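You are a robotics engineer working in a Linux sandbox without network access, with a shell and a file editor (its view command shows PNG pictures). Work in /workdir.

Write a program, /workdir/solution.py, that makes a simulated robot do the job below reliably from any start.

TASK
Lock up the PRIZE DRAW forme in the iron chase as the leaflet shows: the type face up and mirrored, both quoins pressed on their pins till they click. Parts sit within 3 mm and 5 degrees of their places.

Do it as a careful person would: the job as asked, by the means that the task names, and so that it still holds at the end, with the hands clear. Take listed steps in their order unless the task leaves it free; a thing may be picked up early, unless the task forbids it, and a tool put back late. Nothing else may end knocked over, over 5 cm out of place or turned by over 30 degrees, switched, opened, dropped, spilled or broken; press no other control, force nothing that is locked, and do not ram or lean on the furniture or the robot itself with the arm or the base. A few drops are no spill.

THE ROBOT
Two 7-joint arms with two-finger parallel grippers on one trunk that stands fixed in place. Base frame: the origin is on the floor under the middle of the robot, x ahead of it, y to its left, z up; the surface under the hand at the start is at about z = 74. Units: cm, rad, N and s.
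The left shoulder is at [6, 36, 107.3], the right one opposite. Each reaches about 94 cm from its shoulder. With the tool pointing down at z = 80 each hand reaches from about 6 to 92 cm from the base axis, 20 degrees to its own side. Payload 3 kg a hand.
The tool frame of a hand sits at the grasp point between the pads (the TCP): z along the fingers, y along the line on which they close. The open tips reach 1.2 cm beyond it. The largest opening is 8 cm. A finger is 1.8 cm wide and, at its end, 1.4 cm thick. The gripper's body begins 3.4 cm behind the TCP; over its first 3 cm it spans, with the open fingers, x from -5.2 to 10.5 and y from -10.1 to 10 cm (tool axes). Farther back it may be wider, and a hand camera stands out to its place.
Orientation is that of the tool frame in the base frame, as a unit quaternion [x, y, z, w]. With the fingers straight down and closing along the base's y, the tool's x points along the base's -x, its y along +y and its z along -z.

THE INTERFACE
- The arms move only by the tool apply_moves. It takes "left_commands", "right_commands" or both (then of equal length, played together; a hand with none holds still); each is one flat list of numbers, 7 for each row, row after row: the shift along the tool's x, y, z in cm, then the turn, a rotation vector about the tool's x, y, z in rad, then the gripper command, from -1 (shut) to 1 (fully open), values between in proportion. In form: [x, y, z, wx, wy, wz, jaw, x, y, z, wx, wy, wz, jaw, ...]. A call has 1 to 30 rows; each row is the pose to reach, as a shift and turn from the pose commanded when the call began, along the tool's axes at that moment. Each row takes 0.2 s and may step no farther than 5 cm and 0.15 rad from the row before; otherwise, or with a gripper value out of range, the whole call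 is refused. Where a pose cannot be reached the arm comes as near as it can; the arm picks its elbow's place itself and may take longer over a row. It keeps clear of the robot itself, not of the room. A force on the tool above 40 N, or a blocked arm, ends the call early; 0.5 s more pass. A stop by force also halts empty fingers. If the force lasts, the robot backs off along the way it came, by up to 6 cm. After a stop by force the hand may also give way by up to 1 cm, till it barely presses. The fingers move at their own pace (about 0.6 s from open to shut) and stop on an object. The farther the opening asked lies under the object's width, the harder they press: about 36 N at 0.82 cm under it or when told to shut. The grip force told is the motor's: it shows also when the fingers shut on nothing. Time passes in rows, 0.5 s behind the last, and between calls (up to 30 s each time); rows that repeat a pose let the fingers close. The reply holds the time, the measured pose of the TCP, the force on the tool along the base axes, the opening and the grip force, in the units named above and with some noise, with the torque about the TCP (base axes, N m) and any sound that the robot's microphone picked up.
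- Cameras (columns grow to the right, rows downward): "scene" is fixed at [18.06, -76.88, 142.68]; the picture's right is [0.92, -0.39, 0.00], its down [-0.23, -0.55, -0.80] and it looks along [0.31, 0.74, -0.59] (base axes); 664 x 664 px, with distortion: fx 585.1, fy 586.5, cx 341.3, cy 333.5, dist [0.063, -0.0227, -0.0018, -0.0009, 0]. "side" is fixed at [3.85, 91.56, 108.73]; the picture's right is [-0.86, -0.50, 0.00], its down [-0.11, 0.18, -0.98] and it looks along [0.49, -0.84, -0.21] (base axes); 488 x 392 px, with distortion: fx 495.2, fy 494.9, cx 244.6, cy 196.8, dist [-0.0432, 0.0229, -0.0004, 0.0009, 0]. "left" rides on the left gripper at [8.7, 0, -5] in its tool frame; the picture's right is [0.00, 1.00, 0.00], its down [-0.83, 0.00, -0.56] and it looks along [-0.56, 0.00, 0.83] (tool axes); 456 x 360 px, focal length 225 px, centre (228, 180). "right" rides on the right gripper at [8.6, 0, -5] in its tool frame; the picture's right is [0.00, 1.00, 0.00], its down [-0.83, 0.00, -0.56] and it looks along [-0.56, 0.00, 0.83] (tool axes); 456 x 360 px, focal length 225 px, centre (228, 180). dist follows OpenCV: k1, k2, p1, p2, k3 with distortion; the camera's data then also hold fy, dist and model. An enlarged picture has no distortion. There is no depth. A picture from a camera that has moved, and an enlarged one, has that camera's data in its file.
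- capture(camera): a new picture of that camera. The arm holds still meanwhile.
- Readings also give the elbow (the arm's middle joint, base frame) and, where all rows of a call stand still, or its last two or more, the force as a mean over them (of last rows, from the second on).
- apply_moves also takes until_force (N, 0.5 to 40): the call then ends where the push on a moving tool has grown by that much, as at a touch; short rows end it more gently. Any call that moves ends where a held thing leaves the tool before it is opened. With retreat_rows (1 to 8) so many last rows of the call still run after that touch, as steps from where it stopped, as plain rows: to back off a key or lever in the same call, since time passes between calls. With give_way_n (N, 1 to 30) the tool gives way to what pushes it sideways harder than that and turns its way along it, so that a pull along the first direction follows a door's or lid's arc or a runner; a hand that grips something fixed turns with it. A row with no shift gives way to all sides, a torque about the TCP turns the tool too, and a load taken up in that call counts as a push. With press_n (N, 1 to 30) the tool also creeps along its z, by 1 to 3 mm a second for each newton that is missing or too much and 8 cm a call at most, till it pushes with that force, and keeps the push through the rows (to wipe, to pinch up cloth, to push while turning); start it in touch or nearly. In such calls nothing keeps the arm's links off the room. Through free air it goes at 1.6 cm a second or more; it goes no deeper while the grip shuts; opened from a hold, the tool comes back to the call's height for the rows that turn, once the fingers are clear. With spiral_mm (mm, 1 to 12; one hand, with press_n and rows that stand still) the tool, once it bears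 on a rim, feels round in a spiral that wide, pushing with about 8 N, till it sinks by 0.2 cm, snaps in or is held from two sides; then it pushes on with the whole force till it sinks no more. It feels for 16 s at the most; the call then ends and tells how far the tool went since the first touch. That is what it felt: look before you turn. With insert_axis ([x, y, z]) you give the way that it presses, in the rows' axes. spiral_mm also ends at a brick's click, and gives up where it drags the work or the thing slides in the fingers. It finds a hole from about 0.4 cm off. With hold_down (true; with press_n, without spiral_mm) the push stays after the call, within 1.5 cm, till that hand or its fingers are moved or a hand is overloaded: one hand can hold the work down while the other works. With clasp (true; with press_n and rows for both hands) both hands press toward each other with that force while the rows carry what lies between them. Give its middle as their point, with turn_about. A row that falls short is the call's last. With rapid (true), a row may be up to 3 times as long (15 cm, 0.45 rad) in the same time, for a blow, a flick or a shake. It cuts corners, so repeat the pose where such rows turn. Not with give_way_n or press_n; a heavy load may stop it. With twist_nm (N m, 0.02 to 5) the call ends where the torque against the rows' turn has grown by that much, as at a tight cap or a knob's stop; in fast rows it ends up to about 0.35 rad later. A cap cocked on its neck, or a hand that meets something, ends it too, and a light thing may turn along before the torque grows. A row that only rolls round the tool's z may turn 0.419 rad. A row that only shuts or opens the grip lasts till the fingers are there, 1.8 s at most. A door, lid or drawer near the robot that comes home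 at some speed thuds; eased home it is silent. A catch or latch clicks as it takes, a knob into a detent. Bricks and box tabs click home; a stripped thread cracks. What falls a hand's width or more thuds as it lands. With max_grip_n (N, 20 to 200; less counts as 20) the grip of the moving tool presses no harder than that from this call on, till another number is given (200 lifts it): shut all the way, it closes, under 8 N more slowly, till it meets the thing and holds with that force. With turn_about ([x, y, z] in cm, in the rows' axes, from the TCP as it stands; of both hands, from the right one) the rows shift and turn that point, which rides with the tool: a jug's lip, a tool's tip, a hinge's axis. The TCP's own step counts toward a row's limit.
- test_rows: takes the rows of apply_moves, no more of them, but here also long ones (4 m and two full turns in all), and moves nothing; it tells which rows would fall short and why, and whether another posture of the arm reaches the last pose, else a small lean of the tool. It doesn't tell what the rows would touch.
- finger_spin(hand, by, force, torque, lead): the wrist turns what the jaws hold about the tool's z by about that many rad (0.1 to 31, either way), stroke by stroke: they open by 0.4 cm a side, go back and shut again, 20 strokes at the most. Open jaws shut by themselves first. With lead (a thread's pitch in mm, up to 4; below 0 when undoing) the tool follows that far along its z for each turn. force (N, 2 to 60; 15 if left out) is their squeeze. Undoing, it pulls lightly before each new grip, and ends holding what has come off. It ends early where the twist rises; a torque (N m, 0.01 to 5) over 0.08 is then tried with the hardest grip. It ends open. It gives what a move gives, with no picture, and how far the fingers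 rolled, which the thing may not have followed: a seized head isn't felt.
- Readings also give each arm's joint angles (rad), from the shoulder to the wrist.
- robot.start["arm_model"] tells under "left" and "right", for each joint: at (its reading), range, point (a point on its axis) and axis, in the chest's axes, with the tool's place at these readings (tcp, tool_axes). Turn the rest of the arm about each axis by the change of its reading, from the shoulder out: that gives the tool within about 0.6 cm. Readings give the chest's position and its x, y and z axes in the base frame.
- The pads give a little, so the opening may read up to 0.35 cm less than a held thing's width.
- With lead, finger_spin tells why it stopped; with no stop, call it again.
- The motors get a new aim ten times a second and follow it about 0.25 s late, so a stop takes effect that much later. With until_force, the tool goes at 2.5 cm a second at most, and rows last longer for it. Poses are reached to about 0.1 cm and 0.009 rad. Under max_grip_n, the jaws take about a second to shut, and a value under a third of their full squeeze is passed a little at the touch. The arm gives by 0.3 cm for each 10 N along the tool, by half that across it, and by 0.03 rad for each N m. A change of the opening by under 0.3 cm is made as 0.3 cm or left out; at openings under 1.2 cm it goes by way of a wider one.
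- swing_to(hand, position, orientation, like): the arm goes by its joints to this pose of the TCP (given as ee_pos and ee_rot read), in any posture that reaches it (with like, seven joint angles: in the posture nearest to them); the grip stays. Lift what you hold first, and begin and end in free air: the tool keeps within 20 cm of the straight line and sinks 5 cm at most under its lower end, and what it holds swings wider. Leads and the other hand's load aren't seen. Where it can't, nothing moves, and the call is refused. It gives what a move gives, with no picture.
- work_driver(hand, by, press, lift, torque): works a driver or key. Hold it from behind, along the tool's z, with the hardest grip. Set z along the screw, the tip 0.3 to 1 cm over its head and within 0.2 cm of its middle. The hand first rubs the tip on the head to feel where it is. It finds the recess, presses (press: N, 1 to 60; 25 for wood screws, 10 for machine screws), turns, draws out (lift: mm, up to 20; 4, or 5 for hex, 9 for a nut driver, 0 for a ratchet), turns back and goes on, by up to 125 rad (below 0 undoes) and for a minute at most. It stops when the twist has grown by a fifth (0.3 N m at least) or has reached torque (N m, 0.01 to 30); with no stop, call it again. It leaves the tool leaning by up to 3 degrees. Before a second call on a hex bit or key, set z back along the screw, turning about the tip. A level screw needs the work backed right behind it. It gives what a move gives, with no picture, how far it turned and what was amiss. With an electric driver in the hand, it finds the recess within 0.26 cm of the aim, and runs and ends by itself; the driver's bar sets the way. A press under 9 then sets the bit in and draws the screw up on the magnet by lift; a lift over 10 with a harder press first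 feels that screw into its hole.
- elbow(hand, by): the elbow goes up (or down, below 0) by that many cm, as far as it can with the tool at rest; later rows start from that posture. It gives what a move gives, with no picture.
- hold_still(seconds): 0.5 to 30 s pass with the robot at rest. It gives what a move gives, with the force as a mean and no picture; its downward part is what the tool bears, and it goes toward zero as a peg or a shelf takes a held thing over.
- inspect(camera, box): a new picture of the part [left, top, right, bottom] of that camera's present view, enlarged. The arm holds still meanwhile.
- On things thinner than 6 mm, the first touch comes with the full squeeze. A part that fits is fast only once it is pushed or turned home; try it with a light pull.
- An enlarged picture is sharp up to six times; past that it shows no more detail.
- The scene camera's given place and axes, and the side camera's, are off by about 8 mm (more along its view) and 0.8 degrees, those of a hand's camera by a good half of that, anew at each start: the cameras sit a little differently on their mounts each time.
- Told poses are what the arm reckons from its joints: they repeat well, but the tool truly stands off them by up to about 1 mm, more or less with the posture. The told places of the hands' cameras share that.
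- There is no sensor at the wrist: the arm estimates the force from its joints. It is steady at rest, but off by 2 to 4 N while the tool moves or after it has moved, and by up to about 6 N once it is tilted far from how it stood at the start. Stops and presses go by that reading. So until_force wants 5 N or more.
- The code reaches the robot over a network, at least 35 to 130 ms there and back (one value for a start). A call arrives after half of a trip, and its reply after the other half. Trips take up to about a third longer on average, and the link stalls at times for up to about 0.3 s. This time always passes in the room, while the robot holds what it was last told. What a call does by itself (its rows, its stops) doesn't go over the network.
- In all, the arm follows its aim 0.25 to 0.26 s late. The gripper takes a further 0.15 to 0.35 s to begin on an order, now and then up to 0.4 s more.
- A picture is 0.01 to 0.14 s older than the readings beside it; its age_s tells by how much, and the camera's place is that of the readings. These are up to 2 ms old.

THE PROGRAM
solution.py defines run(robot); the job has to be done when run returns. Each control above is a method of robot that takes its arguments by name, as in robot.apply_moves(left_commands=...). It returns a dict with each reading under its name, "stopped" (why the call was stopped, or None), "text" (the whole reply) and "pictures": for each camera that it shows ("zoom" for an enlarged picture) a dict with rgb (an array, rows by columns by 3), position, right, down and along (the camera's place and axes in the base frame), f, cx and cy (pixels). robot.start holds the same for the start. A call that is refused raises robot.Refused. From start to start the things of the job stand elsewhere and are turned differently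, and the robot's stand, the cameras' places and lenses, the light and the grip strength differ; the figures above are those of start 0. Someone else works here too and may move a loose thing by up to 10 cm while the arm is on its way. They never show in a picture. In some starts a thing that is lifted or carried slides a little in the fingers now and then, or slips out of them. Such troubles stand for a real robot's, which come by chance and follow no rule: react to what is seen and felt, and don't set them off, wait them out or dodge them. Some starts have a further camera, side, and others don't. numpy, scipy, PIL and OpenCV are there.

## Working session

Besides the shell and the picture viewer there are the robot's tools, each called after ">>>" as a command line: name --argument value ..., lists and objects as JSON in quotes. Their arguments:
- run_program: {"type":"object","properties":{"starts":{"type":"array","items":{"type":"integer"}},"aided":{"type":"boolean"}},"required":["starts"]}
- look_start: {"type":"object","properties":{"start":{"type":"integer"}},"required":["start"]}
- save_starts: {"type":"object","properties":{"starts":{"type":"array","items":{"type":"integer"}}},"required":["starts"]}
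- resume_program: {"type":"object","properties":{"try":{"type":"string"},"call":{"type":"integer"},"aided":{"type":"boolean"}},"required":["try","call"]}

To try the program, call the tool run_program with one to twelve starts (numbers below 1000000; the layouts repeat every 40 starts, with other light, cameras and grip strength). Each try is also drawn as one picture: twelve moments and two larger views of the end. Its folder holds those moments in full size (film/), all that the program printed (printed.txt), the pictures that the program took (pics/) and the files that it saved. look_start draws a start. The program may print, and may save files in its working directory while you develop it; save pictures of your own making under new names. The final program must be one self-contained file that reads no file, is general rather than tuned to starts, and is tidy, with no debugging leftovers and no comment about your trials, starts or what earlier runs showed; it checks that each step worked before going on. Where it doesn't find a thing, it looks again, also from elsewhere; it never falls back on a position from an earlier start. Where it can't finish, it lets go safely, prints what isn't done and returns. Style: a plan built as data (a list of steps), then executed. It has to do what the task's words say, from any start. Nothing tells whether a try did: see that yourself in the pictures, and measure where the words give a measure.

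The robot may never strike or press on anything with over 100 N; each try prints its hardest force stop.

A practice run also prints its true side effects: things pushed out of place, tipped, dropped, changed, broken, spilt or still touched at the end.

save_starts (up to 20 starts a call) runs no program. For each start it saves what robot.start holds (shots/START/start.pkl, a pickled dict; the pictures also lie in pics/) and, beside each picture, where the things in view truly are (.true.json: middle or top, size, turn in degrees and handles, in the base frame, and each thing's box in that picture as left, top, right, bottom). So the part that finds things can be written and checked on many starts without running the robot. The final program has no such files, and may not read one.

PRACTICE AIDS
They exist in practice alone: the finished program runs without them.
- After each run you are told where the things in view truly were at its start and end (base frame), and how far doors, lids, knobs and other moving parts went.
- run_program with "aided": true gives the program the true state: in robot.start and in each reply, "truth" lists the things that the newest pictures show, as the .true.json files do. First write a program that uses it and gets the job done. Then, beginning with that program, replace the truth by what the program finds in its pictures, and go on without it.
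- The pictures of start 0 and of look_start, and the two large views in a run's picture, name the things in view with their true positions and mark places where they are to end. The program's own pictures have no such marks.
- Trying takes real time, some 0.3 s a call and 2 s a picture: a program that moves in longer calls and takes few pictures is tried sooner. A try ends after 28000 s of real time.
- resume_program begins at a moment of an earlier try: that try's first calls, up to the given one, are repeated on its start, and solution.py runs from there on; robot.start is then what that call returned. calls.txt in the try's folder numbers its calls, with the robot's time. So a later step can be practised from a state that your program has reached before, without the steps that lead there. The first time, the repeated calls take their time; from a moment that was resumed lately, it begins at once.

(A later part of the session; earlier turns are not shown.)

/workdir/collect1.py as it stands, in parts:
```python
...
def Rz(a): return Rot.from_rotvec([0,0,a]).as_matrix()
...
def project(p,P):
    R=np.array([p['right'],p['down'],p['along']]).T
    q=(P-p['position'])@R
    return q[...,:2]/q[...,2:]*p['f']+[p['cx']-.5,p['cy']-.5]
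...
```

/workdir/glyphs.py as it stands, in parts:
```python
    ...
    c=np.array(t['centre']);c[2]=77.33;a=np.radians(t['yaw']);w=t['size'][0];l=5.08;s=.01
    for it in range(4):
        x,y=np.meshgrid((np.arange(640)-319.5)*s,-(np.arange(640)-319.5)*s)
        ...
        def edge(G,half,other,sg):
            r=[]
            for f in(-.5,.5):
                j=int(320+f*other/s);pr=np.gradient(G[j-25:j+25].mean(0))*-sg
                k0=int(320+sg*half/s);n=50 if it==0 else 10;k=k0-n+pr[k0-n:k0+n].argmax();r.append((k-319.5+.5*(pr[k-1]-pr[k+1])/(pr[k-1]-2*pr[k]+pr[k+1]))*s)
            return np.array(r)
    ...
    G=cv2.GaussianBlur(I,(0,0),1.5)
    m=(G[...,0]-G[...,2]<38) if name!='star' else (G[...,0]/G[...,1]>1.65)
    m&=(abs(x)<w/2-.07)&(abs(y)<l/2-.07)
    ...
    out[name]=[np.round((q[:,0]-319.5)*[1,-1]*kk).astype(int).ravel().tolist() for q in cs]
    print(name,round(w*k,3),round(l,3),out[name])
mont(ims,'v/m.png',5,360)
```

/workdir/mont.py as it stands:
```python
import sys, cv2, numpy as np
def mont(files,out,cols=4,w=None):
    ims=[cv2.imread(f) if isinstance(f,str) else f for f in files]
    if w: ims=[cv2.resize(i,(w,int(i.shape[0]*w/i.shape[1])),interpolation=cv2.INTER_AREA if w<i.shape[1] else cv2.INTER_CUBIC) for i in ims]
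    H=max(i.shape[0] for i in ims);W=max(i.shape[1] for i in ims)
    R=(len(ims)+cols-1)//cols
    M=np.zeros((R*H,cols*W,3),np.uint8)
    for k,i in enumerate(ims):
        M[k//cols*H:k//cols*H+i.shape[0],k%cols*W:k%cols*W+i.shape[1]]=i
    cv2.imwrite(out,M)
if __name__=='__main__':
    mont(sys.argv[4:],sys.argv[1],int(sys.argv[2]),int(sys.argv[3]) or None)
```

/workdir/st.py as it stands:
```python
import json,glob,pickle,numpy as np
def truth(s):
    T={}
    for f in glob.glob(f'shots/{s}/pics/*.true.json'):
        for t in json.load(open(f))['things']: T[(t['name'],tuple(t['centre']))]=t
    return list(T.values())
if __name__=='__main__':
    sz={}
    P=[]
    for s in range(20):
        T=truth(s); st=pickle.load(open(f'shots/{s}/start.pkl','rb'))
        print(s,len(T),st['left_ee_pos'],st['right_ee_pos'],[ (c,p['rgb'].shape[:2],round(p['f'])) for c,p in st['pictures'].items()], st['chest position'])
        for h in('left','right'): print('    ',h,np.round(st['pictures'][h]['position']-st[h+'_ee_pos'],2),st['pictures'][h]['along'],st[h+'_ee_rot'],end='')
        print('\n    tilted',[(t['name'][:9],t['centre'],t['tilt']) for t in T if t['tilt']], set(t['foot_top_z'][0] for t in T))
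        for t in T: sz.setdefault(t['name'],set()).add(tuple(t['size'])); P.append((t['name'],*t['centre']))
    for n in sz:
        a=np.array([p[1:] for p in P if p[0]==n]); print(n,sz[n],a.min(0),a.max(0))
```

View /workdir/v/m.png

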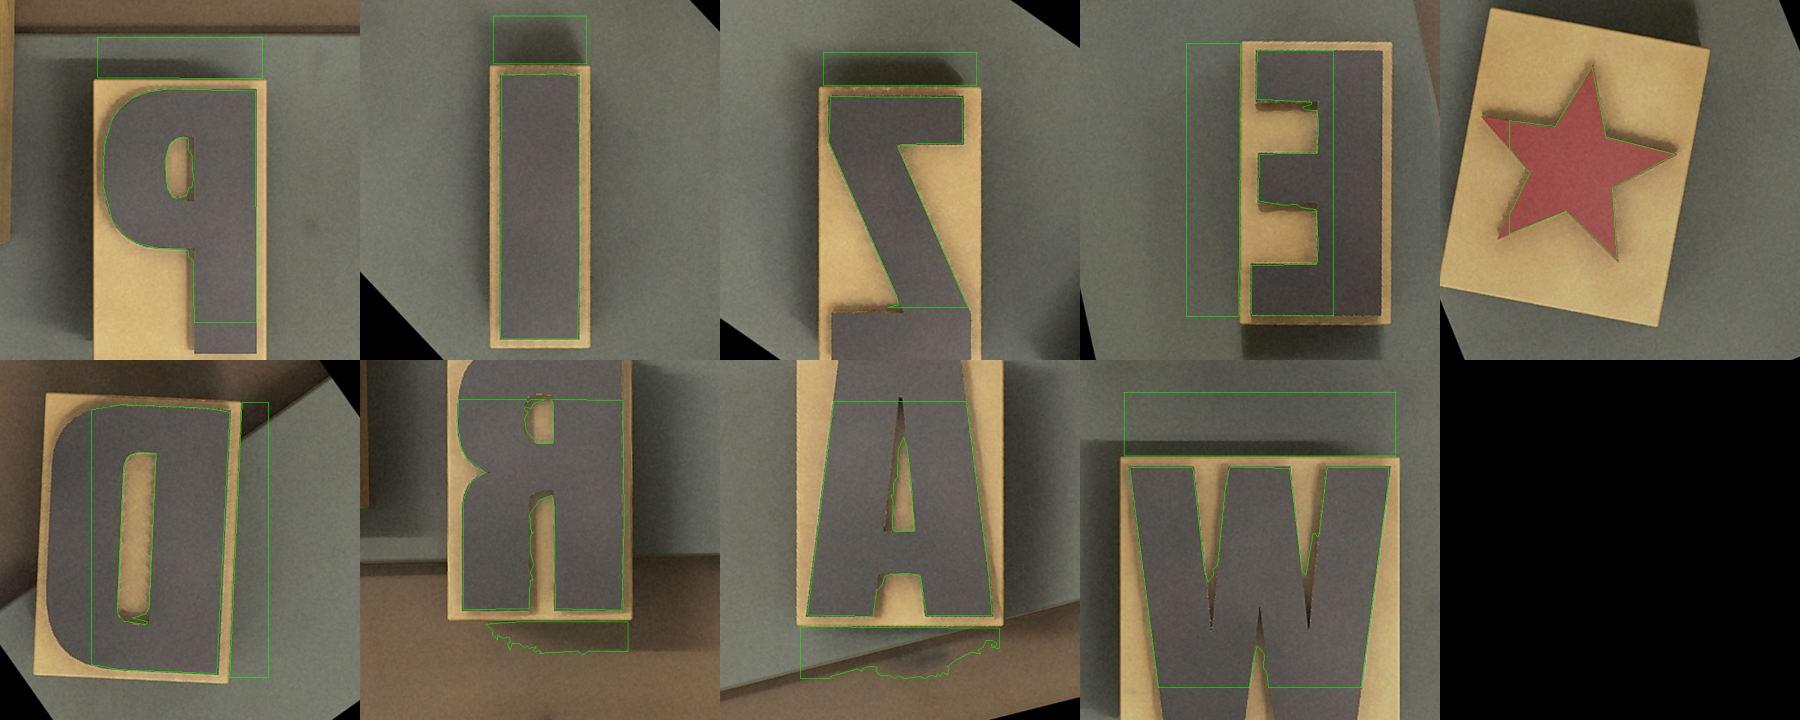

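```bash
cd /workdir; python3 - <<'E'
s=open('glyphs.py').read()
s=s.replace("    for it in range(4):","""    f=np.log(cv2.GaussianBlur(p['rgb'].astype(np.float32),(0,0),1)+12)
    cs,_=cv2.findContours(((f[...,1]-f[...,2]>.3)&(p['rgb'][...,1]>120)).astype(np.uint8),cv2.RETR_EXTERNAL,cv2.CHAIN_APPROX_NONE)
    uv0=project(p,c);Q=np.concatenate([q[:,0] for q in cs if len(q)>40]).astype(float)
    Rc=np.array([p['right'],p['down'],p['along']]).T;ray=np.c_[(Q-[p['cx']-.5,p['cy']-.5])/p['f'],np.ones(len(Q))]@Rc.T
    X=(p['position']+ray*((77.33-p['position'][2])/ray[:,2:])-c)@Rz(a);X=X[(abs(X[:,0])<w/2+.8)&(abs(X[:,1])<l/2+.8)]
    c=c+Rz(a)@((X.max(0)+X.min(0))/2);w,l,_=np.ptp(X,axis=0)
    for it in range(4):""").replace("n=50 if it==0 else 10","n=9").replace("G[...,0]-G[...,2]<38","G[...,0]/G[...,2]<1.42")
s=s.replace("    print(name,round(w*k,3),round(l,3),out[name])","    print(name,round(w*k,3),round(l,3),str(out[name]).replace(' ',''))")
open('glyphs.py','w').write(s)
E
python3 glyphs.py 2>/dev/null
```

```text
P 3.113 5.029 [[-70,225,-107,199,-124,172,-131,150,-137,99,-136,64,-121,2,-96,-29,-74,-41,-39,-49,8,-49,24,-54,29,-234,131,-237,135,-232,137,-136,135,230,107,235,-8,235],[-2,149,23,148,26,143,23,37,-14,43,-24,62,-24,126,-18,139]]
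I 1.809 5.037 [[63,233,-56,234,-69,230,-70,-230,-66,-235,64,-236,69,-229,68,229]]
Z 2.906 5.048 [[-123,232,-123,149,5,-146,-3,-151,-117,-152,-118,-233,109,-237,123,-234,125,-151,-4,142,0,150,110,152,109,230,36,234]]
E 2.707 5.041 [[-103,233,-105,149,0,146,3,142,5,58,1,52,-100,48,-100,-30,1,-35,5,-51,6,-119,5,-141,0,-146,-110,-147,-112,-228,-103,-233,110,-232,114,-227,115,231,80,235]]
star 4.016 5.039 [[0,180,-48,64,-173,56,-75,-26,-107,-147,-2,-79,104,-145,73,-23,170,54,134,60,47,62]]
D 3.514 5.031 [[152,233,-14,235,-80,228,-122,206,-146,175,-156,122,-155,-122,-149,-153,-136,-184,-107,-214,-79,-227,-40,-234,140,-236,154,-232,156,12],[-1,155,24,154,29,150,29,-151,24,-155,-12,-153,-26,-143,-31,-131,-32,126,-22,148]]
R 3.317 5.034 [[-101,222,-130,193,-141,160,-146,121,-139,54,-118,24,-95,12,-121,-5,-135,-39,-136,-229,-127,-233,-20,-230,-18,-39,-8,-24,4,-22,9,-27,21,-22,26,-52,27,-229,81,-234,144,-232,144,231,-44,236,-77,231],[-17,147,24,147,25,84,24,66,20,62,-8,63,-17,69,-27,86,-29,123,-25,138]]
A 3.709 5.039 [[-104,234,-146,-63,-163,-230,-53,-233,-48,-228,-38,-161,22,-157,37,-163,47,-231,161,-232,164,-226,105,231,96,236],[0,155,3,154,1,118,7,109,26,-79,21,-83,-28,-80]]
W 5.005 5.046 [[-228,233,-214,99,-167,-231,-41,-235,-31,-232,0,-26,28,-231,48,-235,167,-233,188,-102,229,230,120,231,86,-44,51,231,-53,230,-86,-39,-119,230,-138,234]]
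```

View /workdir/v/m.png

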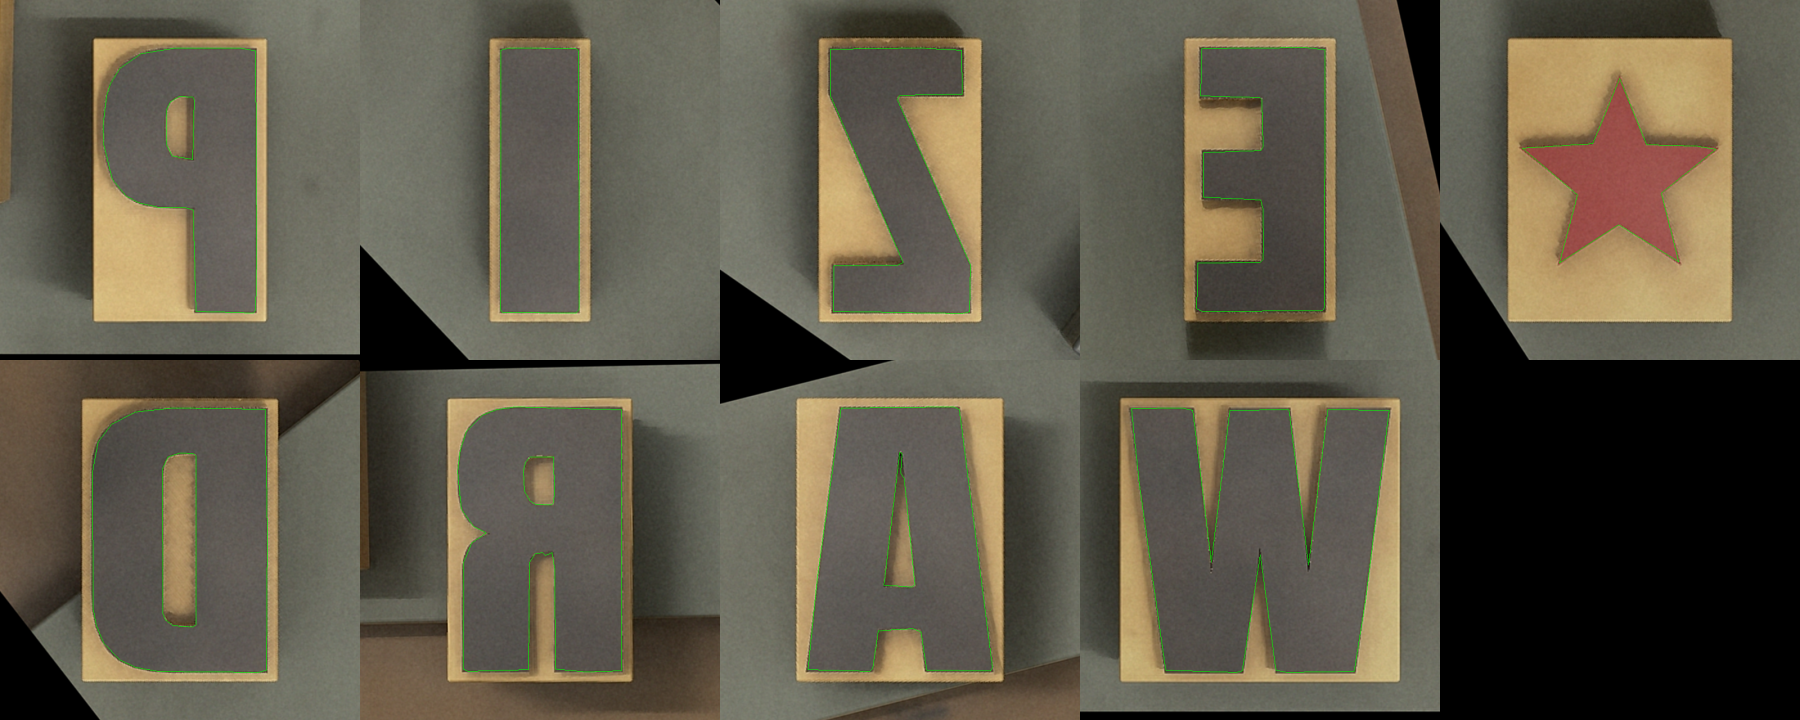

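```bash
cd /workdir; mkdir -p src; cat > src/p1_model.py <<'E'
"""Lock up the PRIZE DRAW forme in the chase.

The leaflet's steps are the list PLAN. Every thing is a box model that is fitted to the hand cameras' pictures.
Poses are 4 x 4 matrices, lengths are in cm and angles in rad.
"""
import itertools
import math
from dataclasses import dataclass

import cv2
import numpy as np
from scipy.optimize import least_squares
from scipy.spatial.transform import Rotation

X, Y, Z = np.eye(3)
PI = math.pi


# ---------------------------------------------------------------- geometry

def shift(offset):
    pose = np.eye(4)
    pose[:3, 3] = offset
    return pose


def turn(vector):
    pose = np.eye(4)
    pose[:3, :3] = cv2.Rodrigues(np.array(vector, float))[0]
    return pose


def inverse(pose):
    return np.linalg.inv(pose)


def carry(pose, points):
    return np.asarray(points) @ pose[:3, :3].T + pose[:3, 3]


def where(pose):
    return pose[:3, 3].copy()


def moved_to(pose, place):
    return shift(np.asarray(place) - where(pose)) @ pose


def turned(pose, vector, about=None):
    """The pose turned by a rotation vector of the base frame, about a point or about itself."""
    about = where(pose) if about is None else about
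    return shift(about) @ turn(vector) @ shift(-about) @ pose


def turn_between(start, end):
    return Rotation.from_matrix(end[:3, :3] @ start[:3, :3].T).as_rotvec()


def length(vector):
    return float(np.linalg.norm(vector))


def unit(vectors):
    return vectors / (np.linalg.norm(vectors, axis=-1, keepdims=True) + 1e-12)


def heading(vector):
    return math.atan2(vector[1], vector[0])


def bearing(angle):
    return np.array([math.cos(angle), math.sin(angle), 0.0])


def wrap(angle):
    return (angle + PI) % (2 * PI) - PI


def ramp(value, zero, one):
    return np.clip((value - zero) / (one - zero), 0, 1)


def upper_axis(pose):
    """The direction, in the base frame, of the box's face that looks upward most."""
    axis = int(np.argmax(abs(pose[2, :3])))
    return pose[:3, axis] * np.sign(pose[2, axis])


def slope(pose):
    return math.acos(min(1.0, upper_axis(pose)[2]))


def levelled(pose):
    return turned(pose, unit(np.cross(upper_axis(pose), Z)) * slope(pose))


CORNERS = np.array(list(itertools.product((-1, 1), repeat=3)), float)


@dataclass(eq=False)
class Box:
    pose: np.ndarray
    half: np.ndarray

    def distance(self, points):
        """How far the points lie outside the box; below zero inside."""
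        out = abs((points - self.pose[:3, 3]) @ self.pose[:3, :3]) - self.half
        return np.linalg.norm(np.maximum(out, 0), axis=-1) + np.minimum(out.max(-1), 0)

    def span(self, points, rays):
        """Where the lines points + t * rays enter and leave the box, as values of t."""
        start = (points - self.pose[:3, 3]) @ self.pose[:3, :3]
        way = rays @ self.pose[:3, :3] + 1e-9
        low, high = (-self.half - start) / way, (self.half - start) / way
        return np.minimum(low, high).max(-1), np.maximum(low, high).min(-1)

    def hides(self, points, eye):
        enter, leave = self.span(points, eye - points)
        return (enter < leave) & (leave > 0) & (enter < 1)

    def top(self, points):
        """The height of the box over or under each point."""
        enter, leave = self.span(points, Z)
        return np.where(enter < leave, points[..., 2] + leave, -np.inf)

    def grown(self, by):
        return Box(self.pose, self.half + by)


def block(frame, low, high):
    """The box between two opposite corners, given in a frame."""
    low, high = np.array(low, float), np.array(high, float)
    return Box(frame @ shift((low + high) / 2), abs(high - low) / 2)


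def skin(half, step):
    """Points all over a box's surface."""
    grid = np.stack(np.meshgrid(*[np.linspace(-h, h, math.ceil(2 * h / step) + 1) for h in half]), -1).reshape(-1, 3)
    return grid[(abs(grid) > half - 1e-6).any(1)]


# ---------------------------------------------------------------- what the things look like

class Shape:
    """A box with marks on its top, as points on its edges and faces that can be looked for in a picture."""

    MASK_CELL = 0.02

    def __init__(self, size, stuff, marks=(), ink=None, relief=0.0, twins=()):
        self.half = np.array(size, float) / 2
        self.radius = length(self.half)
        self.stuff, self.ink, self.relief = stuff, ink, relief
        self.twins = [np.eye(4)] + [turn(PI * axis) for axis in twins]
        self.is_bar = max(size) > 8
        self.skin = skin(self.half, max(0.45, self.radius / 20))
        self.mask = np.zeros((400, 400), np.uint8)
        self.edges, self.spots = np.zeros((0, 14)), np.zeros((0, 8))
        self.add_box(-self.half, self.half - relief * Z)
        self.add_marks([np.reshape(loop, (-1, 2)) / 100 for loop in marks])
        self.add_faces()

    def marked(self, points, mask=None):
        cell = np.clip(np.rint(points[..., :2] / self.MASK_CELL).astype(int) + 200, 0, 399)
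        return (self.mask if mask is None else mask)[cell[..., 1], cell[..., 0]] > 0

    def add_edge(self, start, end, first, second, is_mark=False):
        """Rows of: point, direction, the normals of the two faces that meet there, is a mark's edge, weight."""
        size = length(end - start)
        count = int(np.clip(round(size / 0.55), 1, 16))
        weight = size if size < 2.5 else math.sqrt(2.5 * size)
        rows = [np.r_[start + (end - start) * (k + 0.5) / count, unit(end - start), first, second, is_mark,
                      weight / count] for k in range(count)]
        self.edges = np.vstack([self.edges, rows])

    def add_box(self, low, high):
        middle, half = (low + high) / 2, (high - low) / 2
        for (along, one, two), a, b in itertools.product(((X, Y, Z), (Y, Z, X), (Z, X, Y)), (-1, 1), (-1, 1)):
            centre = middle + (a * one + b * two) * half
            self.add_edge(centre - along * half, centre + along * half, a * one, b * two)

    def add_marks(self, loops):
        if loops:
            cv2.fillPoly(self.mask, [np.rint(loop / self.MASK_CELL + 200).astype(np.int32) for loop in loops], 1)
        for loop in loops:
            loop = np.c_[loop, np.full(len(loop), self.half[2])]
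            for start, end in zip(loop, np.roll(loop, -1, 0)):
                out = unit(np.cross(end - start, Z))
                self.add_edge(start, end, Z, -out if self.marked((start + end) / 2 + 0.06 * out) else out, True)

    def add_faces(self):
        """Rows of: point, normal, is inked, area."""
        margin = np.ones((9, 9), np.uint8)
        inside, around = cv2.erode(self.mask, margin), cv2.dilate(self.mask, margin)
        for axis, side in itertools.product(range(3), (-1, 1)):
            is_face = axis == 2 and side == 1 and self.ink is not None
            counts = np.clip(np.rint(2 * self.half / (0.42 if is_face else 0.9)), 2, 12).astype(int)
            counts[axis] = 1
            lines = [((np.arange(n) + 0.5) / n * 2 - 1) * (h - 0.1) for n, h in zip(counts, self.half)]
            points = np.stack(np.meshgrid(*lines), -1).reshape(-1, 3)
            points[:, axis] = side * self.half[axis]
            area = 4 * self.half.prod() / self.half[axis] / len(points)
            if is_face:
                points = points[self.marked(points, inside) == self.marked(points, around)]
            rows = [np.r_[point, side * np.eye(3)[axis], is_face and self.marked(point), area] for point in points]
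            self.spots = np.vstack([self.spots, rows])

    def solids(self, pose):
        return [Box(pose, self.half)]

    def edge_weights(self, eye):
        """How much each edge point counts from an eye (or several) in the shape's frame."""
        points, is_mark = self.edges[:, :3], self.edges[:, 12] > 0
        rays = unit(eye[..., None, :] - points)
        first, second = (rays * self.edges[:, 6:9]).sum(-1), (rays * self.edges[:, 9:12]).sum(-1)
        seen = np.where(np.minimum(first, second) > 0.02, 0.5, 1.0) * (np.maximum(first, second) > 0.02)
        if self.relief:
            rise = (self.half[2] - points[:, 2]) / np.maximum(rays[..., 2], 0.01)
            seen = seen * ~self.marked(points + rays * rise[..., None])
        return np.where(is_mark, ramp(first, 0.12, 0.3), seen) * self.edges[:, 13]

    def spot_weights(self, eye):
        facing = (unit(eye[..., None, :] - self.spots[:, :3]) * self.spots[:, 3:6]).sum(-1)
        return np.where(facing > 0.15, facing, 0) * self.spots[:, 7]


class ChaseShape(Shape):
    """The chase: a floor and four walls. Its origin is the middle of the floor's top; y points to the head."""

    def __init__(self):
        super().__init__((2 * OUTER[0], 2 * OUTER[1], WALL_HEIGHT + FLOOR_THICKNESS), 'iron')
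        self.edges = self.edges[:0]
        self.spots = self.spots[self.spots[:, 5] > 0]
        for (along, out), side in itertools.product(((X, Y), (Y, X)), (-1, 1)):
            for half, height, normal in ((OUTER, WALL_HEIGHT, side * out), (INNER, WALL_HEIGHT, -side * out),
                                         (INNER, 0, -side * out)):
                centre = side * out * half + height * Z
                self.add_edge(centre - along * half, centre, Z, normal)
                self.add_edge(centre, centre + along * half, Z, normal)

    def solids(self, pose):
        walls = [block(pose, side * out * INNER - along * OUTER, (side * out + along) * OUTER + WALL_HEIGHT * Z)
                 for (along, out), side in itertools.product(((X, Y), (Y, X)), (-1, 1))]
        return walls + [block(pose, -OUTER - FLOOR_THICKNESS * Z, OUTER)]

    def edge_weights(self, eye):
        """The edges of the dark wall faces count most."""
        facing = (unit(eye[..., None, :] - self.edges[:, :3]) * self.edges[:, 9:12]).sum(-1)
        on_rim = self.edges[:, 2] > 0
        return np.where(facing > 0.1, np.where(on_rim, 1, 0.4), 0.6 * on_rim) * self.edges[:, 13]


INNER = np.array([11.96, 8.34, 0])
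OUTER = INNER + [1.32, 1.32, 0]
WALL_HEIGHT, FLOOR_THICKNESS, STONE_THICKNESS = 1.5, 0.4, 1.2
BODY, TYPE_HEIGHT, SPACE_HEIGHT, RELIEF = 5.06, 2.33, 1.6, 0.22
QUOIN_WIDTH, QUOIN_HEIGHT = 1.62, 2.2

# Block width, then the outlines of the mirrored face as x, y, x, y, ... in tenths of a millimetre.
LETTERS = {
    'P': (3.1, [136, 235, -35, 235, -80, 222, -110, 197, -130, 155, -138, 90, -122, 2, -90, -35, -40, -50, 27, -50,
                27, -235, 136, -235], [26, 149, -8, 147, -25, 125, -25, 62, -10, 40, 26, 37]),
    'R': (3.3, [145, 235, -50, 235, -101, 222, -132, 190, -146, 125, -139, 56, -120, 26, -93, 12, -121, -5, -136, -42,
                -136, -235, -19, -235, -19, -40, -5, -22, 26, -22, 26, -235, 145, -235],
          [25, 148, -15, 147, -29, 125, -28, 85, -12, 63, 25, 62]),
    'I': (1.8, [70, 235, -70, 235, -70, -235, 70, -235]),
    'Z': (2.9, [-124, 235, -124, 149, 7, -151, -119, -151, -119, -235, 125, -235, 125, -149, -6, 151, 110, 151,
                110, 235]),
    'E': (2.7, [-105, 235, -105, 148, 5, 148, 5, 51, -101, 51, -101, -33, 5, -33, 5, -146, -113, -146, -113, -235,
                115, -235, 115, 235]),
    'D': (3.5, [156, 235, -30, 235, -85, 227, -122, 206, -146, 172, -156, 122, -156, -122, -146, -172, -122, -206,
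                -85, -227, -30, -235, 156, -235], [29, 155, -12, 154, -32, 130, -32, -130, -12, -154, 29, -155]),
    'A': (3.7, [-105, 235, -165, -235, -49, -235, -38, -160, 36, -160, 47, -235, 165, -235, 105, 235],
          [0, 160, 27, -82, -29, -82]),
    'W': (5.0, [-230, 235, -167, -235, -31, -235, 0, -15, 29, -235, 167, -235, 230, 235, 119, 235, 86, -55, 52, 235,
                -53, 235, -86, -55, -119, 235]),
}
STAR = [(79 if k % 2 else 184) * bearing(PI / 2 + k * PI / 5)[:2] for k in range(10)]
HOLE = [39 * bearing(k * PI / 5)[:2] for k in range(10)]

SHAPES = {name: Shape((width, BODY, TYPE_HEIGHT), 'maple', loops, 'black', RELIEF, [Z] if name == 'I' else [])
          for name, (width, *loops) in LETTERS.items()}
SHAPES.update({
    'star': Shape((4.0, BODY, TYPE_HEIGHT), 'maple', [STAR], 'red', RELIEF),
    'quad': Shape((2.3, BODY, SPACE_HEIGHT), 'metal', twins=(X, Y, Z)),
    'long bar': Shape((23.9, 1.69, SPACE_HEIGHT), 'brown', twins=(X, Y, Z)),
    'short bar': Shape((2.11, 11.39, SPACE_HEIGHT), 'red', twins=(X, Y, Z)),
    'reglet': Shape((17.8, 1.27, SPACE_HEIGHT), 'maple', twins=(X, Y, Z)),
    'long quoin': Shape((5.0, QUOIN_WIDTH, QUOIN_HEIGHT), 'brass', [HOLE], 'dark', twins=[Z]),
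    'short quoin': Shape((QUOIN_WIDTH, 3.65, QUOIN_HEIGHT), 'brass', [HOLE], 'dark', twins=[Z]),
})
CHASE = ChaseShape()
STONE = Shape((78.0, 30.0, STONE_THICKNESS), 'stone', twins=[Z])
E
cat > src/p2_vision.py <<'E'


# ---------------------------------------------------------------- pictures

def band(value, zero, low, high, end):
    return np.minimum(ramp(value, zero, low), ramp(value, end, high))


# How well a pixel suits a stuff, from its log brightness and its log ratios red / green and green / blue.
STUFFS = {
    'maple': lambda light, red, yellow: ramp(yellow, 0.15, 0.3),
    'brass': lambda light, red, yellow: ramp(yellow, 0.15, 0.3),
    'brown': lambda light, red, yellow: ramp(red, 0.08, 0.16),
    'red': lambda light, red, yellow: ramp(red, 0.2, 0.4),
    'metal': lambda light, red, yellow: ramp(red + yellow, 0.5, 0.3),
    'iron': lambda light, red, yellow: ramp(red + yellow, 0.4, 0.2),
    'stone': lambda light, red, yellow: ramp(red + yellow, 0.4, 0.2),
    'black': lambda light, red, yellow: ramp(red + yellow, 0.5, 0.3),
    'dark': lambda light, red, yellow: ramp(light, 0, -0.4),
}


def finger_solids(tool, opening):
    """Each finger as its tip, its sloping shank and its root."""
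    gap = opening / 2
    return [block(tool, (-wide, side * (gap + inner), low), (wide, side * (gap + outer), high))
            for side in (-1, 1) for wide, inner, outer, low, high in
            ((0.9, 0, 1.38, -0.7, 1.2), (1.0, 0.7, 2.0, -1.7, -0.7), (1.05, 1.1, 2.65, -3.4, -1.7))]


class View:
    """A picture of a hand camera. 'told' is the camera's told pose, 'mount' the correction to it."""

    BINS = 8

    def __init__(self, picture, tool, opening, mount, tint):
        axes = np.array([picture['right'], picture['down'], picture['along']], float).T
        self.told = shift(picture['position']) @ turn(Rotation.from_matrix(axes).as_rotvec())
        self.focal = picture['f']
        self.centre = np.array([picture['cx'], picture['cy']]) - 0.5
        self.tool = tool
        self.fingers = [box.grown(0.08) for box in finger_solids(tool, opening)]
        log = np.log(cv2.GaussianBlur(picture['rgb'].astype(np.float32), (0, 0), 0.6) + 10)
        self.raw = np.dstack([log.mean(2), log[..., 0] - log[..., 1], log[..., 1] - log[..., 2]])
        self.size = np.array(self.raw.shape[1::-1])
        self.adjust(mount, tint)

    def adjust(self, mount, tint):
        self.pose = self.told @ mount
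        self.eye = where(self.pose)
        self.image = self.raw - np.float32([np.median(self.raw[::4, ::4, 0]), *tint])
        self.cache = {}

    def project(self, points):
        local = (points - self.eye) @ self.pose[:3, :3]
        return local[..., :2] / np.maximum(local[..., 2:], 0.5) * self.focal + self.centre

    def pixel_size(self, point):
        return max((point - self.eye) @ self.pose[:3, 2], 3.0) / self.focal

    def shows(self, points, screens=()):
        pixels = self.project(points)
        seen = ((pixels > 2) & (pixels < self.size - 3)).all(-1)
        for box in itertools.chain(self.fingers, screens):
            seen &= ~box.hides(points, self.eye)
        return seen

    def sample(self, pixels, image=None, outside=None):
        border = cv2.BORDER_REPLICATE if outside is None else cv2.BORDER_CONSTANT
        return cv2.remap(self.image if image is None else image, pixels.astype(np.float32), None, cv2.INTER_LINEAR,
                         borderMode=border, borderValue=outside or 0)

    def stuff(self, name):
        if name not in self.cache:
            self.cache[name] = STUFFS[name](*np.moveaxis(self.image, 2, 0)).astype(np.float32)
        return self.cache[name]

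    def edge_maps(self, spread):
        """For each direction, how near each pixel is to an edge that runs across it."""
        if 'edges' not in self.cache:
            smooth = cv2.GaussianBlur(self.image, (0, 0), 0.7)
            down, right = np.gradient(smooth, axis=(0, 1))
            cosine, sine = (right ** 2 - down ** 2).sum(2), 2 * (right * down).sum(2)
            size = np.hypot(cosine, sine) ** 0.5
            size = ramp(size, 0.012, 0.05) * (size > 0.8 * cv2.dilate(size, np.ones((3, 3))))
            angle = np.arctan2(sine, cosine)
            self.cache['edges'] = [size * ramp(np.cos(angle - 2 * PI * k / self.BINS), 0.45, 0.85)
                                   for k in range(self.BINS)]
        if spread not in self.cache:
            disc = cv2.getStructuringElement(cv2.MORPH_ELLIPSE, (2 * spread + 1,) * 2)
            self.cache[spread] = [cv2.GaussianBlur(cv2.dilate(edges, disc), (0, 0), 0.6 * spread)
                                  for edges in self.cache['edges']]
        return self.cache[spread]


def shared_out(weights):
    return weights / (weights.sum(-1, keepdims=True) + 1e-9)


def search(shape, view, centre, turns, reach, cell=0.3):
    """Slide the shape over a level square about the centre. Gives the best (score, pose) for each of the turns."""
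    steps, extent = math.ceil(reach / cell), math.ceil((shape.radius + 3) / cell)
    line = np.arange(-steps - extent, steps + extent + 1) * cell
    pixels = view.project(centre + line[:, None, None] * X + line[None, :, None] * Y)
    maps = view.edge_maps(max(1, round(0.5 * cell / view.pixel_size(centre))))
    maps = maps + [view.stuff(shape.stuff), view.stuff(shape.ink or shape.stuff)]
    maps = np.stack([view.sample(pixels, image, outside=0.25) for image in maps])
    windows = np.lib.stride_tricks.sliding_window_view(maps, (2 * steps + 1,) * 2, axis=(1, 2))

    axes = np.array([pose[:3, :3] for pose in turns])
    eye = view.eye - centre
    points = np.vstack([shape.edges[:, :3], shape.spots[:, :3]]) @ axes.transpose(0, 2, 1)
    on_edges = points[:, :len(shape.edges)] + centre
    run = view.project(on_edges + 0.1 * shape.edges[:, 3:6] @ axes.transpose(0, 2, 1)) - view.project(on_edges)
    bins = np.rint(np.arctan2(run[..., 0], -run[..., 1]) / PI * View.BINS).astype(int) % View.BINS
    layers = np.hstack([bins, np.tile(View.BINS + shape.spots[:, 6].astype(int), (len(turns), 1))])
    weights = np.hstack([0.6 * shared_out(shape.edge_weights(eye @ axes)),
                         0.4 * shared_out(shape.spot_weights(eye @ axes))]).astype(np.float32)
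    level = eye + (points - eye) * (eye[2] / np.maximum(eye[2] - points[..., 2:], 1))
    cells = np.clip(np.rint(level[..., :2] / cell).astype(int) + extent, 0, 2 * extent)
    found = []
    for pose, layer, at, weight in zip(turns, layers, cells, weights):
        used = weight > 0
        scores = np.tensordot(weight[used], windows[layer[used], at[used, 0], at[used, 1]], 1)
        row, column = np.unravel_index(scores.argmax(), scores.shape)
        found.append((float(scores[row, column]),
                      moved_to(pose, centre + cell * ((row - steps) * X + (column - steps) * Y))))
    return sorted(found, key=lambda item: -item[0])


class Outline:
    """The edge points of a shape that one view shows, and the picture's edges beside them."""

    def __init__(self, shape, pose, view, screens):
        weights = shape.edge_weights(carry(inverse(pose), view.eye))
        used = np.flatnonzero(weights > 0)
        used = used[view.shows(carry(pose, shape.edges[used, :3]), screens)]
        self.shape, self.view, self.screens = shape, view, screens
        self.edges, self.weights = shape.edges[used], weights[used]
        self.share = self.weights.sum() / weights.sum()
        self.pixel = view.pixel_size(carry(pose, self.edges[:, :3]).mean(0) if len(used) else where(pose))

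    def match(self, pose, slack):
        """For each point: its place, the way across its edge, how far off the edge is seen, and how clearly."""
        view, axes = self.view, pose[:3, :3].T
        slack = max(slack, 0.7 * self.pixel)
        points, along = carry(pose, self.edges[:, :3]), self.edges[:, 3:6] @ axes
        is_mark = self.edges[:, 12:13] > 0
        across = unit(np.cross(along, points - view.eye))
        across *= np.sign((across * ((self.edges[:, 9:12] + self.edges[:, 6:9] * ~is_mark) @ axes)).sum(1))[:, None]
        step = 0.6 * self.pixel
        count = math.ceil(2.2 * slack / step) + 4
        offsets = np.arange(-count, count + 1) * step
        pixels = view.project(points)
        out, run = [(view.project(points + 0.01 * way) - pixels)[:, None] * 100 for way in (across, along)]
        lines = pixels[:, None] + out * offsets[:, None]
        profile = sum(view.sample(lines + run * side) for side in (-0.12, -0.04, 0.04, 0.12)) / 4
        change = profile[:, 5:-1] - profile[:, 1:-5]
        inside = STUFFS[self.shape.stuff](*np.moveaxis(profile[:, :-6], 2, 0))
        size = np.where(is_mark, np.maximum(change @ [0.85, -0.1, 0.5], 0), np.linalg.norm(change, axis=2))
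        clear = ramp(size, 0.02, 0.09) * (0.7 + 0.3 * ramp(size, 0.09, 0.35)) * np.where(is_mark, 1, 0.4 + 0.6 * inside)
        peaks = (size[:, 1:-1] >= size[:, :-2]) & (size[:, 1:-1] > size[:, 2:])
        offsets = offsets[4:-4]
        clear = clear[:, 1:-1] * peaks
        best = (clear * np.exp(-0.5 * (offsets / slack) ** 2)).argmax(1)
        rows = np.arange(len(best))
        before, at, after = (size[rows, best + k] for k in range(3))
        finer = np.clip(0.5 * (before - after) / np.minimum(before - 2 * at + after, -1e-6), -0.5, 0.5)
        return points, across, offsets[best] + finer * step, clear[rows, best]

    def score(self, pose):
        """From 0 to 1: how much of the shape's edges and colours the picture bears out."""
        _, _, off, clear = self.match(pose, 0.05)
        edges = shared_out(self.weights) @ (clear * np.exp(-0.5 * (off / max(0.05, 0.7 * self.pixel)) ** 2))
        shape, view = self.shape, self.view
        points, inked = carry(pose, shape.spots[:, :3]), shape.spots[:, 6] > 0
        weights = shape.spot_weights(carry(inverse(pose), view.eye)) * view.shows(points, self.screens)
        colours = view.sample(view.project(points)[None])[0].T
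        suits = np.where(inked, STUFFS[shape.ink or shape.stuff](*colours), STUFFS[shape.stuff](*colours))
        return float(edges * (0.15 + 0.85 * shared_out(weights) @ suits))


FREE = (1.0, 1.0, 0.5, 0.3, 0.3, 0.3)
LEVEL = (1.0, 1.0, 0.06, 1e-4, 1e-4, 0.3)


def fit(shape, pose, views, freedom=FREE, screens=(), slacks=(0.3, 0.2, 0.12, 0.06), frame=np.eye(4)):
    """Draw the pose to the pictures' edges. 'freedom' is how far it may shift and turn on the frame's axes."""
    first, outlines = pose, []
    axes = np.kron(np.eye(2), frame[:3, :3])
    stiffness = axes @ np.diag(np.power(freedom, -2.0)) @ axes.T
    for number, slack in enumerate(slacks):
        if number in (0, len(slacks) - 1):
            outlines = [Outline(shape, pose, view, screens) for view in views]
            outlines = [outline for outline in outlines if len(outline.edges) > 5]
            if not outlines:
                return 0.0, pose
        points, across, off, clear = map(np.concatenate, zip(*[each.match(pose, slack) for each in outlines]))
        noise = np.concatenate([np.full(len(each.edges), math.hypot(0.4 * each.pixel, 0.015)) for each in outlines])
        trust = clear * np.concatenate([each.weights for each in outlines]) / (noise ** 2 + (0.3 * slack) ** 2)
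        slopes = np.hstack([across, np.cross(points - where(pose), across)])
        strayed = np.r_[where(pose) - where(first), turn_between(first, pose)]
        step = np.zeros(6)
        for scale in (1.5, 0.7, 0.35, 0.25):
            weighted = slopes.T * (trust / (1 + (off - slopes @ step) ** 2 / ((scale * slack) ** 2 + noise ** 2)) ** 2)
            step = np.linalg.solve(weighted @ slopes + stiffness, weighted @ off - stiffness @ strayed)
        pose = shift(step[:3]) @ turned(pose, step[3:])
    shares = np.array([outline.share for outline in outlines])
    worth = shared_out(shares / [outline.pixel + 0.03 for outline in outlines])
    return float(worth @ [outline.score(pose) for outline in outlines] * ramp(shares.sum(), 0.05, 0.35)), pose
E
cat > build.py <<'E'
import glob,sys
src=''.join(open(f).read() for f in sorted(glob.glob('src/p*.py')))
open('lib.py','w').write(src)
if len(sys.argv)>1:
    open('solution.py','w').write(src+''.join(open(f).read() for f in sys.argv[1:] if f!='final'))
E
cat > dv.py <<'E'
import os
os.environ['OMP_NUM_THREADS']='1';os.environ['OPENBLAS_NUM_THREADS']='1'
from lib import *
import pickle,time,glob,sys,re
from mont import mont
from st import truth
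np.set_printoptions(suppress=True,linewidth=170,precision=3)
def tool_of(r,h): return shift(r[h+'_ee_pos'])@turn(Rotation.from_quat(r[h+'_ee_rot']).as_rotvec())
def views_of(path):
    V=[]
    for d in pickle.load(open(path,'rb')):
        v=View(d['pic'],tool_of(d['read'],d['hand']),d['read'][d['hand']+'_width'],np.eye(4),(0,0.1));v.hand=d['hand'];v.tag=d['tag'];v.rgb=d['pic']['rgb'];V.append(v)
    return V
def draw(v,items,k=2,crop=None):
    im=cv2.resize(v.rgb[...,::-1],None,fx=k,fy=k,interpolation=cv2.INTER_CUBIC)
    for it in items:
        sh,T=it[:2]
        w=sh.edge_weights(carry(inverse(T),v.eye))
        for u in (v.project(carry(T,sh.edges[w>0,:3]))+.5)*k-.5:
            if abs(u).max()<1e4: cv2.circle(im,tuple(np.rint(u).astype(int)),1,(0,255,0),-1)
        if len(it)>2: cv2.putText(im,it[2],tuple((np.clip(v.project(where(T)),-1e3,1e3)*k).astype(int)),0,.5,(255,255,0),1)
    if crop is not None:
        u=(v.project(crop[0])+.5)*k;r=int(crop[1]/v.pixel_size(crop[0])*k)
        im=cv2.resize(cv2.getRectSubPix(im,(2*r,2*r),tuple(map(float,u))),(240,240),interpolation=cv2.INTER_AREA)
    return im
NAMES={'star ornament':'star','metal quad':'quad','long furniture bar':'long bar','short furniture bar':'short bar','thin reglet':'reglet',**{f'letter {c.lower()} block':c for c in 'PRIZEDAW'}}
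S12=[1,3,5,7,9,10,11,12,13,14,15,16]
E
cat > t_cal.py <<'E'
from dv import *
def calib(V,verbose=True):
    t=time.time()
    sc,T=search(CHASE,V[0],np.array([56,4,75.6]),[turn(Z*(a-PI/2)) for a in np.radians(np.arange(-20,21,2))],24,.4)[0]
    s0=sc;sc,T=fit(CHASE,T,V[:1],(1,1,1,1e-4,1e-4,.3),slacks=(.4,.3,.15,.08))
    M=[];S=[]
    for v in V:
        if Outline(CHASE,T,v,()).share<.5: continue
        _,Tv=search(CHASE,v,where(T),[T],2,.2)[0]
        sc,Tv=fit(CHASE,Tv,[v],(1,1,1,.02,.02,.02),slacks=(.4,.3,.2,.12,.06));S.append(round(sc,2))
        o=Outline(CHASE,Tv,v,());P,A,off,cl=o.match(Tv,.05)
        n=unit(np.cross(o.edges[:,3:6]@Tv[:3,:3].T,P+A*off[:,None]-v.eye))@v.pose[:3,:3]
        M.append((v,o.edges[:,:3],n,np.sqrt(cl*o.weights/o.weights.max())))
    def un(x): return shift(x[:3])@turned(T,Z*x[3]),{h:shift(x[k:k+3])@turn(x[k+3:k+6]) for h,k in(('right',4),('left',10))}
    def res(x):
        C,m=un(x)
        return np.concatenate([(carry(inverse(v.told@m[v.hand])@C,P)*n).sum(1)*w/.03 for v,P,n,w in M]+[x[4:]/np.tile([.45]*3+[.008]*3,2)])
    r=least_squares(res,np.zeros(16),loss='soft_l1',x_scale='jac')
    C,m=un(r.x)
    if verbose: print(round(s0,2),S,where(C),round(heading(C[:3,1]),4),r.x[4:7],r.x[7:10]*1e3,r.x[10:13],round(np.median(abs(r.fun))*.03,3),round(time.time()-t,1))
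    return C,m
if __name__=='__main__':
    out={}
    for s in [0]+S12:
        V=views_of(f'runs/009_start{s}/D.pkl') if s else [v for v in views_of('runs/005_start0/D.pkl') if v.tag=='chase']
        print(s,end=' ');out[s]=calib(V)
    pickle.dump(out,open('cal.pkl','wb'))
E
python3 build.py; python3 t_cal.py
```

```text
0 0.8 [0.83, 0.79, 0.72, 0.8, 0.71, 0.8, 0.75, 0.75] [49.944  4.063 75.569] 0.0038 [-0.218  0.248  0.211] [-1.277 -3.858 -4.865] [0. 0. 0.] 0.021 1.2
1 0.87 [0.75, 0.83, 0.73, 0.74, 0.69, 0.74, 0.7, 0.73] [49.976  3.96  75.695] -0.0002 [ 0.126 -0.033 -0.335] [ 3.8   -0.923 -9.354] [0.312 0.276 0.017] 0.032 1.3
3 0.72 [0.62, 0.7, 0.64, 0.62, 0.63, 0.63, 0.48, 0.52] [55.143 13.923 75.726] -0.0024 [-0.497 -0.166  0.603] [3.028 5.898 4.328] [ 0.083 -0.005  0.29 ] 0.031 1.2
5 0.83 [0.78, 0.62, 0.57, 0.65, 0.57, 0.78, 0.75, 0.77] [54.944  3.94  75.79 ] 0.0053 [ 0.25   0.027 -0.106] [ 6.191 -8.436 -3.391] [0.061 0.624 0.168] 0.042 1.2
7 0.72 [0.59, 0.4, 0.56, 0.41, 0.74, 0.76, 0.52, 0.5] [49.773  4.049 75.359] 0.0015 [ 0.43  -0.187 -1.086] [-12.369  -3.855  -1.388] [ 0.093 -0.37  -0.196] 0.056 1.2
9 0.76 [0.58, 0.59, 0.54, 0.55, 0.58, 0.75, 0.73, 0.57] [60.116  4.063 75.851] 0.0054 [-0.936  0.555  0.178] [10.967 21.316 -7.07 ] [0.607 0.229 0.108] 0.032 1.1
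10 0.74 [0.65, 0.72, 0.72, 0.7, 0.64, 0.53, 0.58, 0.64] [59.933 13.978 75.523] 0.0077 [ 0.137 -0.295 -0.104] [-11.806   2.426  -5.777] [-0.931  0.999  0.029] 0.039 1.0
11 0.83 [0.71, 0.81, 0.67, 0.67, 0.63, 0.69, 0.66, 0.69] [50.003  3.946 75.753] -0.0001 [-0.108 -0.151 -0.858] [ -4.676 -11.135  -6.363] [-0.16   0.048 -1.098] 0.033 0.8
12 0.8 [0.79, 0.77, 0.81, 0.82, 0.75, 0.74, 0.49, 0.5] [65.073  4.043 75.731] -0.002 [0.053 0.612 0.521] [-13.222  -0.802  -1.756] [-0.22   0.599 -0.189] 0.03 0.8
13 0.82 [0.73, 0.76, 0.72, 0.72, 0.67, 0.61, 0.56, 0.53] [64.979  4.006 75.778] 0.0031 [-0.084  0.376 -0.027] [ 6.791  0.167 -5.362] [-0.169  0.376  0.425] 0.034 0.8
14 0.72 [0.54, 0.58, 0.55, 0.55, 0.57, 0.63, 0.6, 0.56] [60.429 14.645 76.882] -0.0013 [-0.718  1.164 -1.72 ] [-0.051 16.079 15.108] [ 0.095  1.171 -1.875] 0.058 0.9
15 0.73 [0.75, 0.79, 0.79, 0.82, 0.76, 0.79, 0.75, 0.76] [69.998  8.883 75.78 ] 0.0015 [-0.53   0.175  0.737] [ -0.246   3.965 -11.333] [-0.616 -0.047  0.283] 0.03 0.9
16 0.76 [0.75, 0.67, 0.52, 0.67, 0.75, 0.58, 0.47, 0.49] [60.231  3.985 76.187] -0.0028 [-0.708  0.91   0.084] [17.732 19.272  4.913] [ 0.949  0.559 -0.042] 0.044 0.7
```

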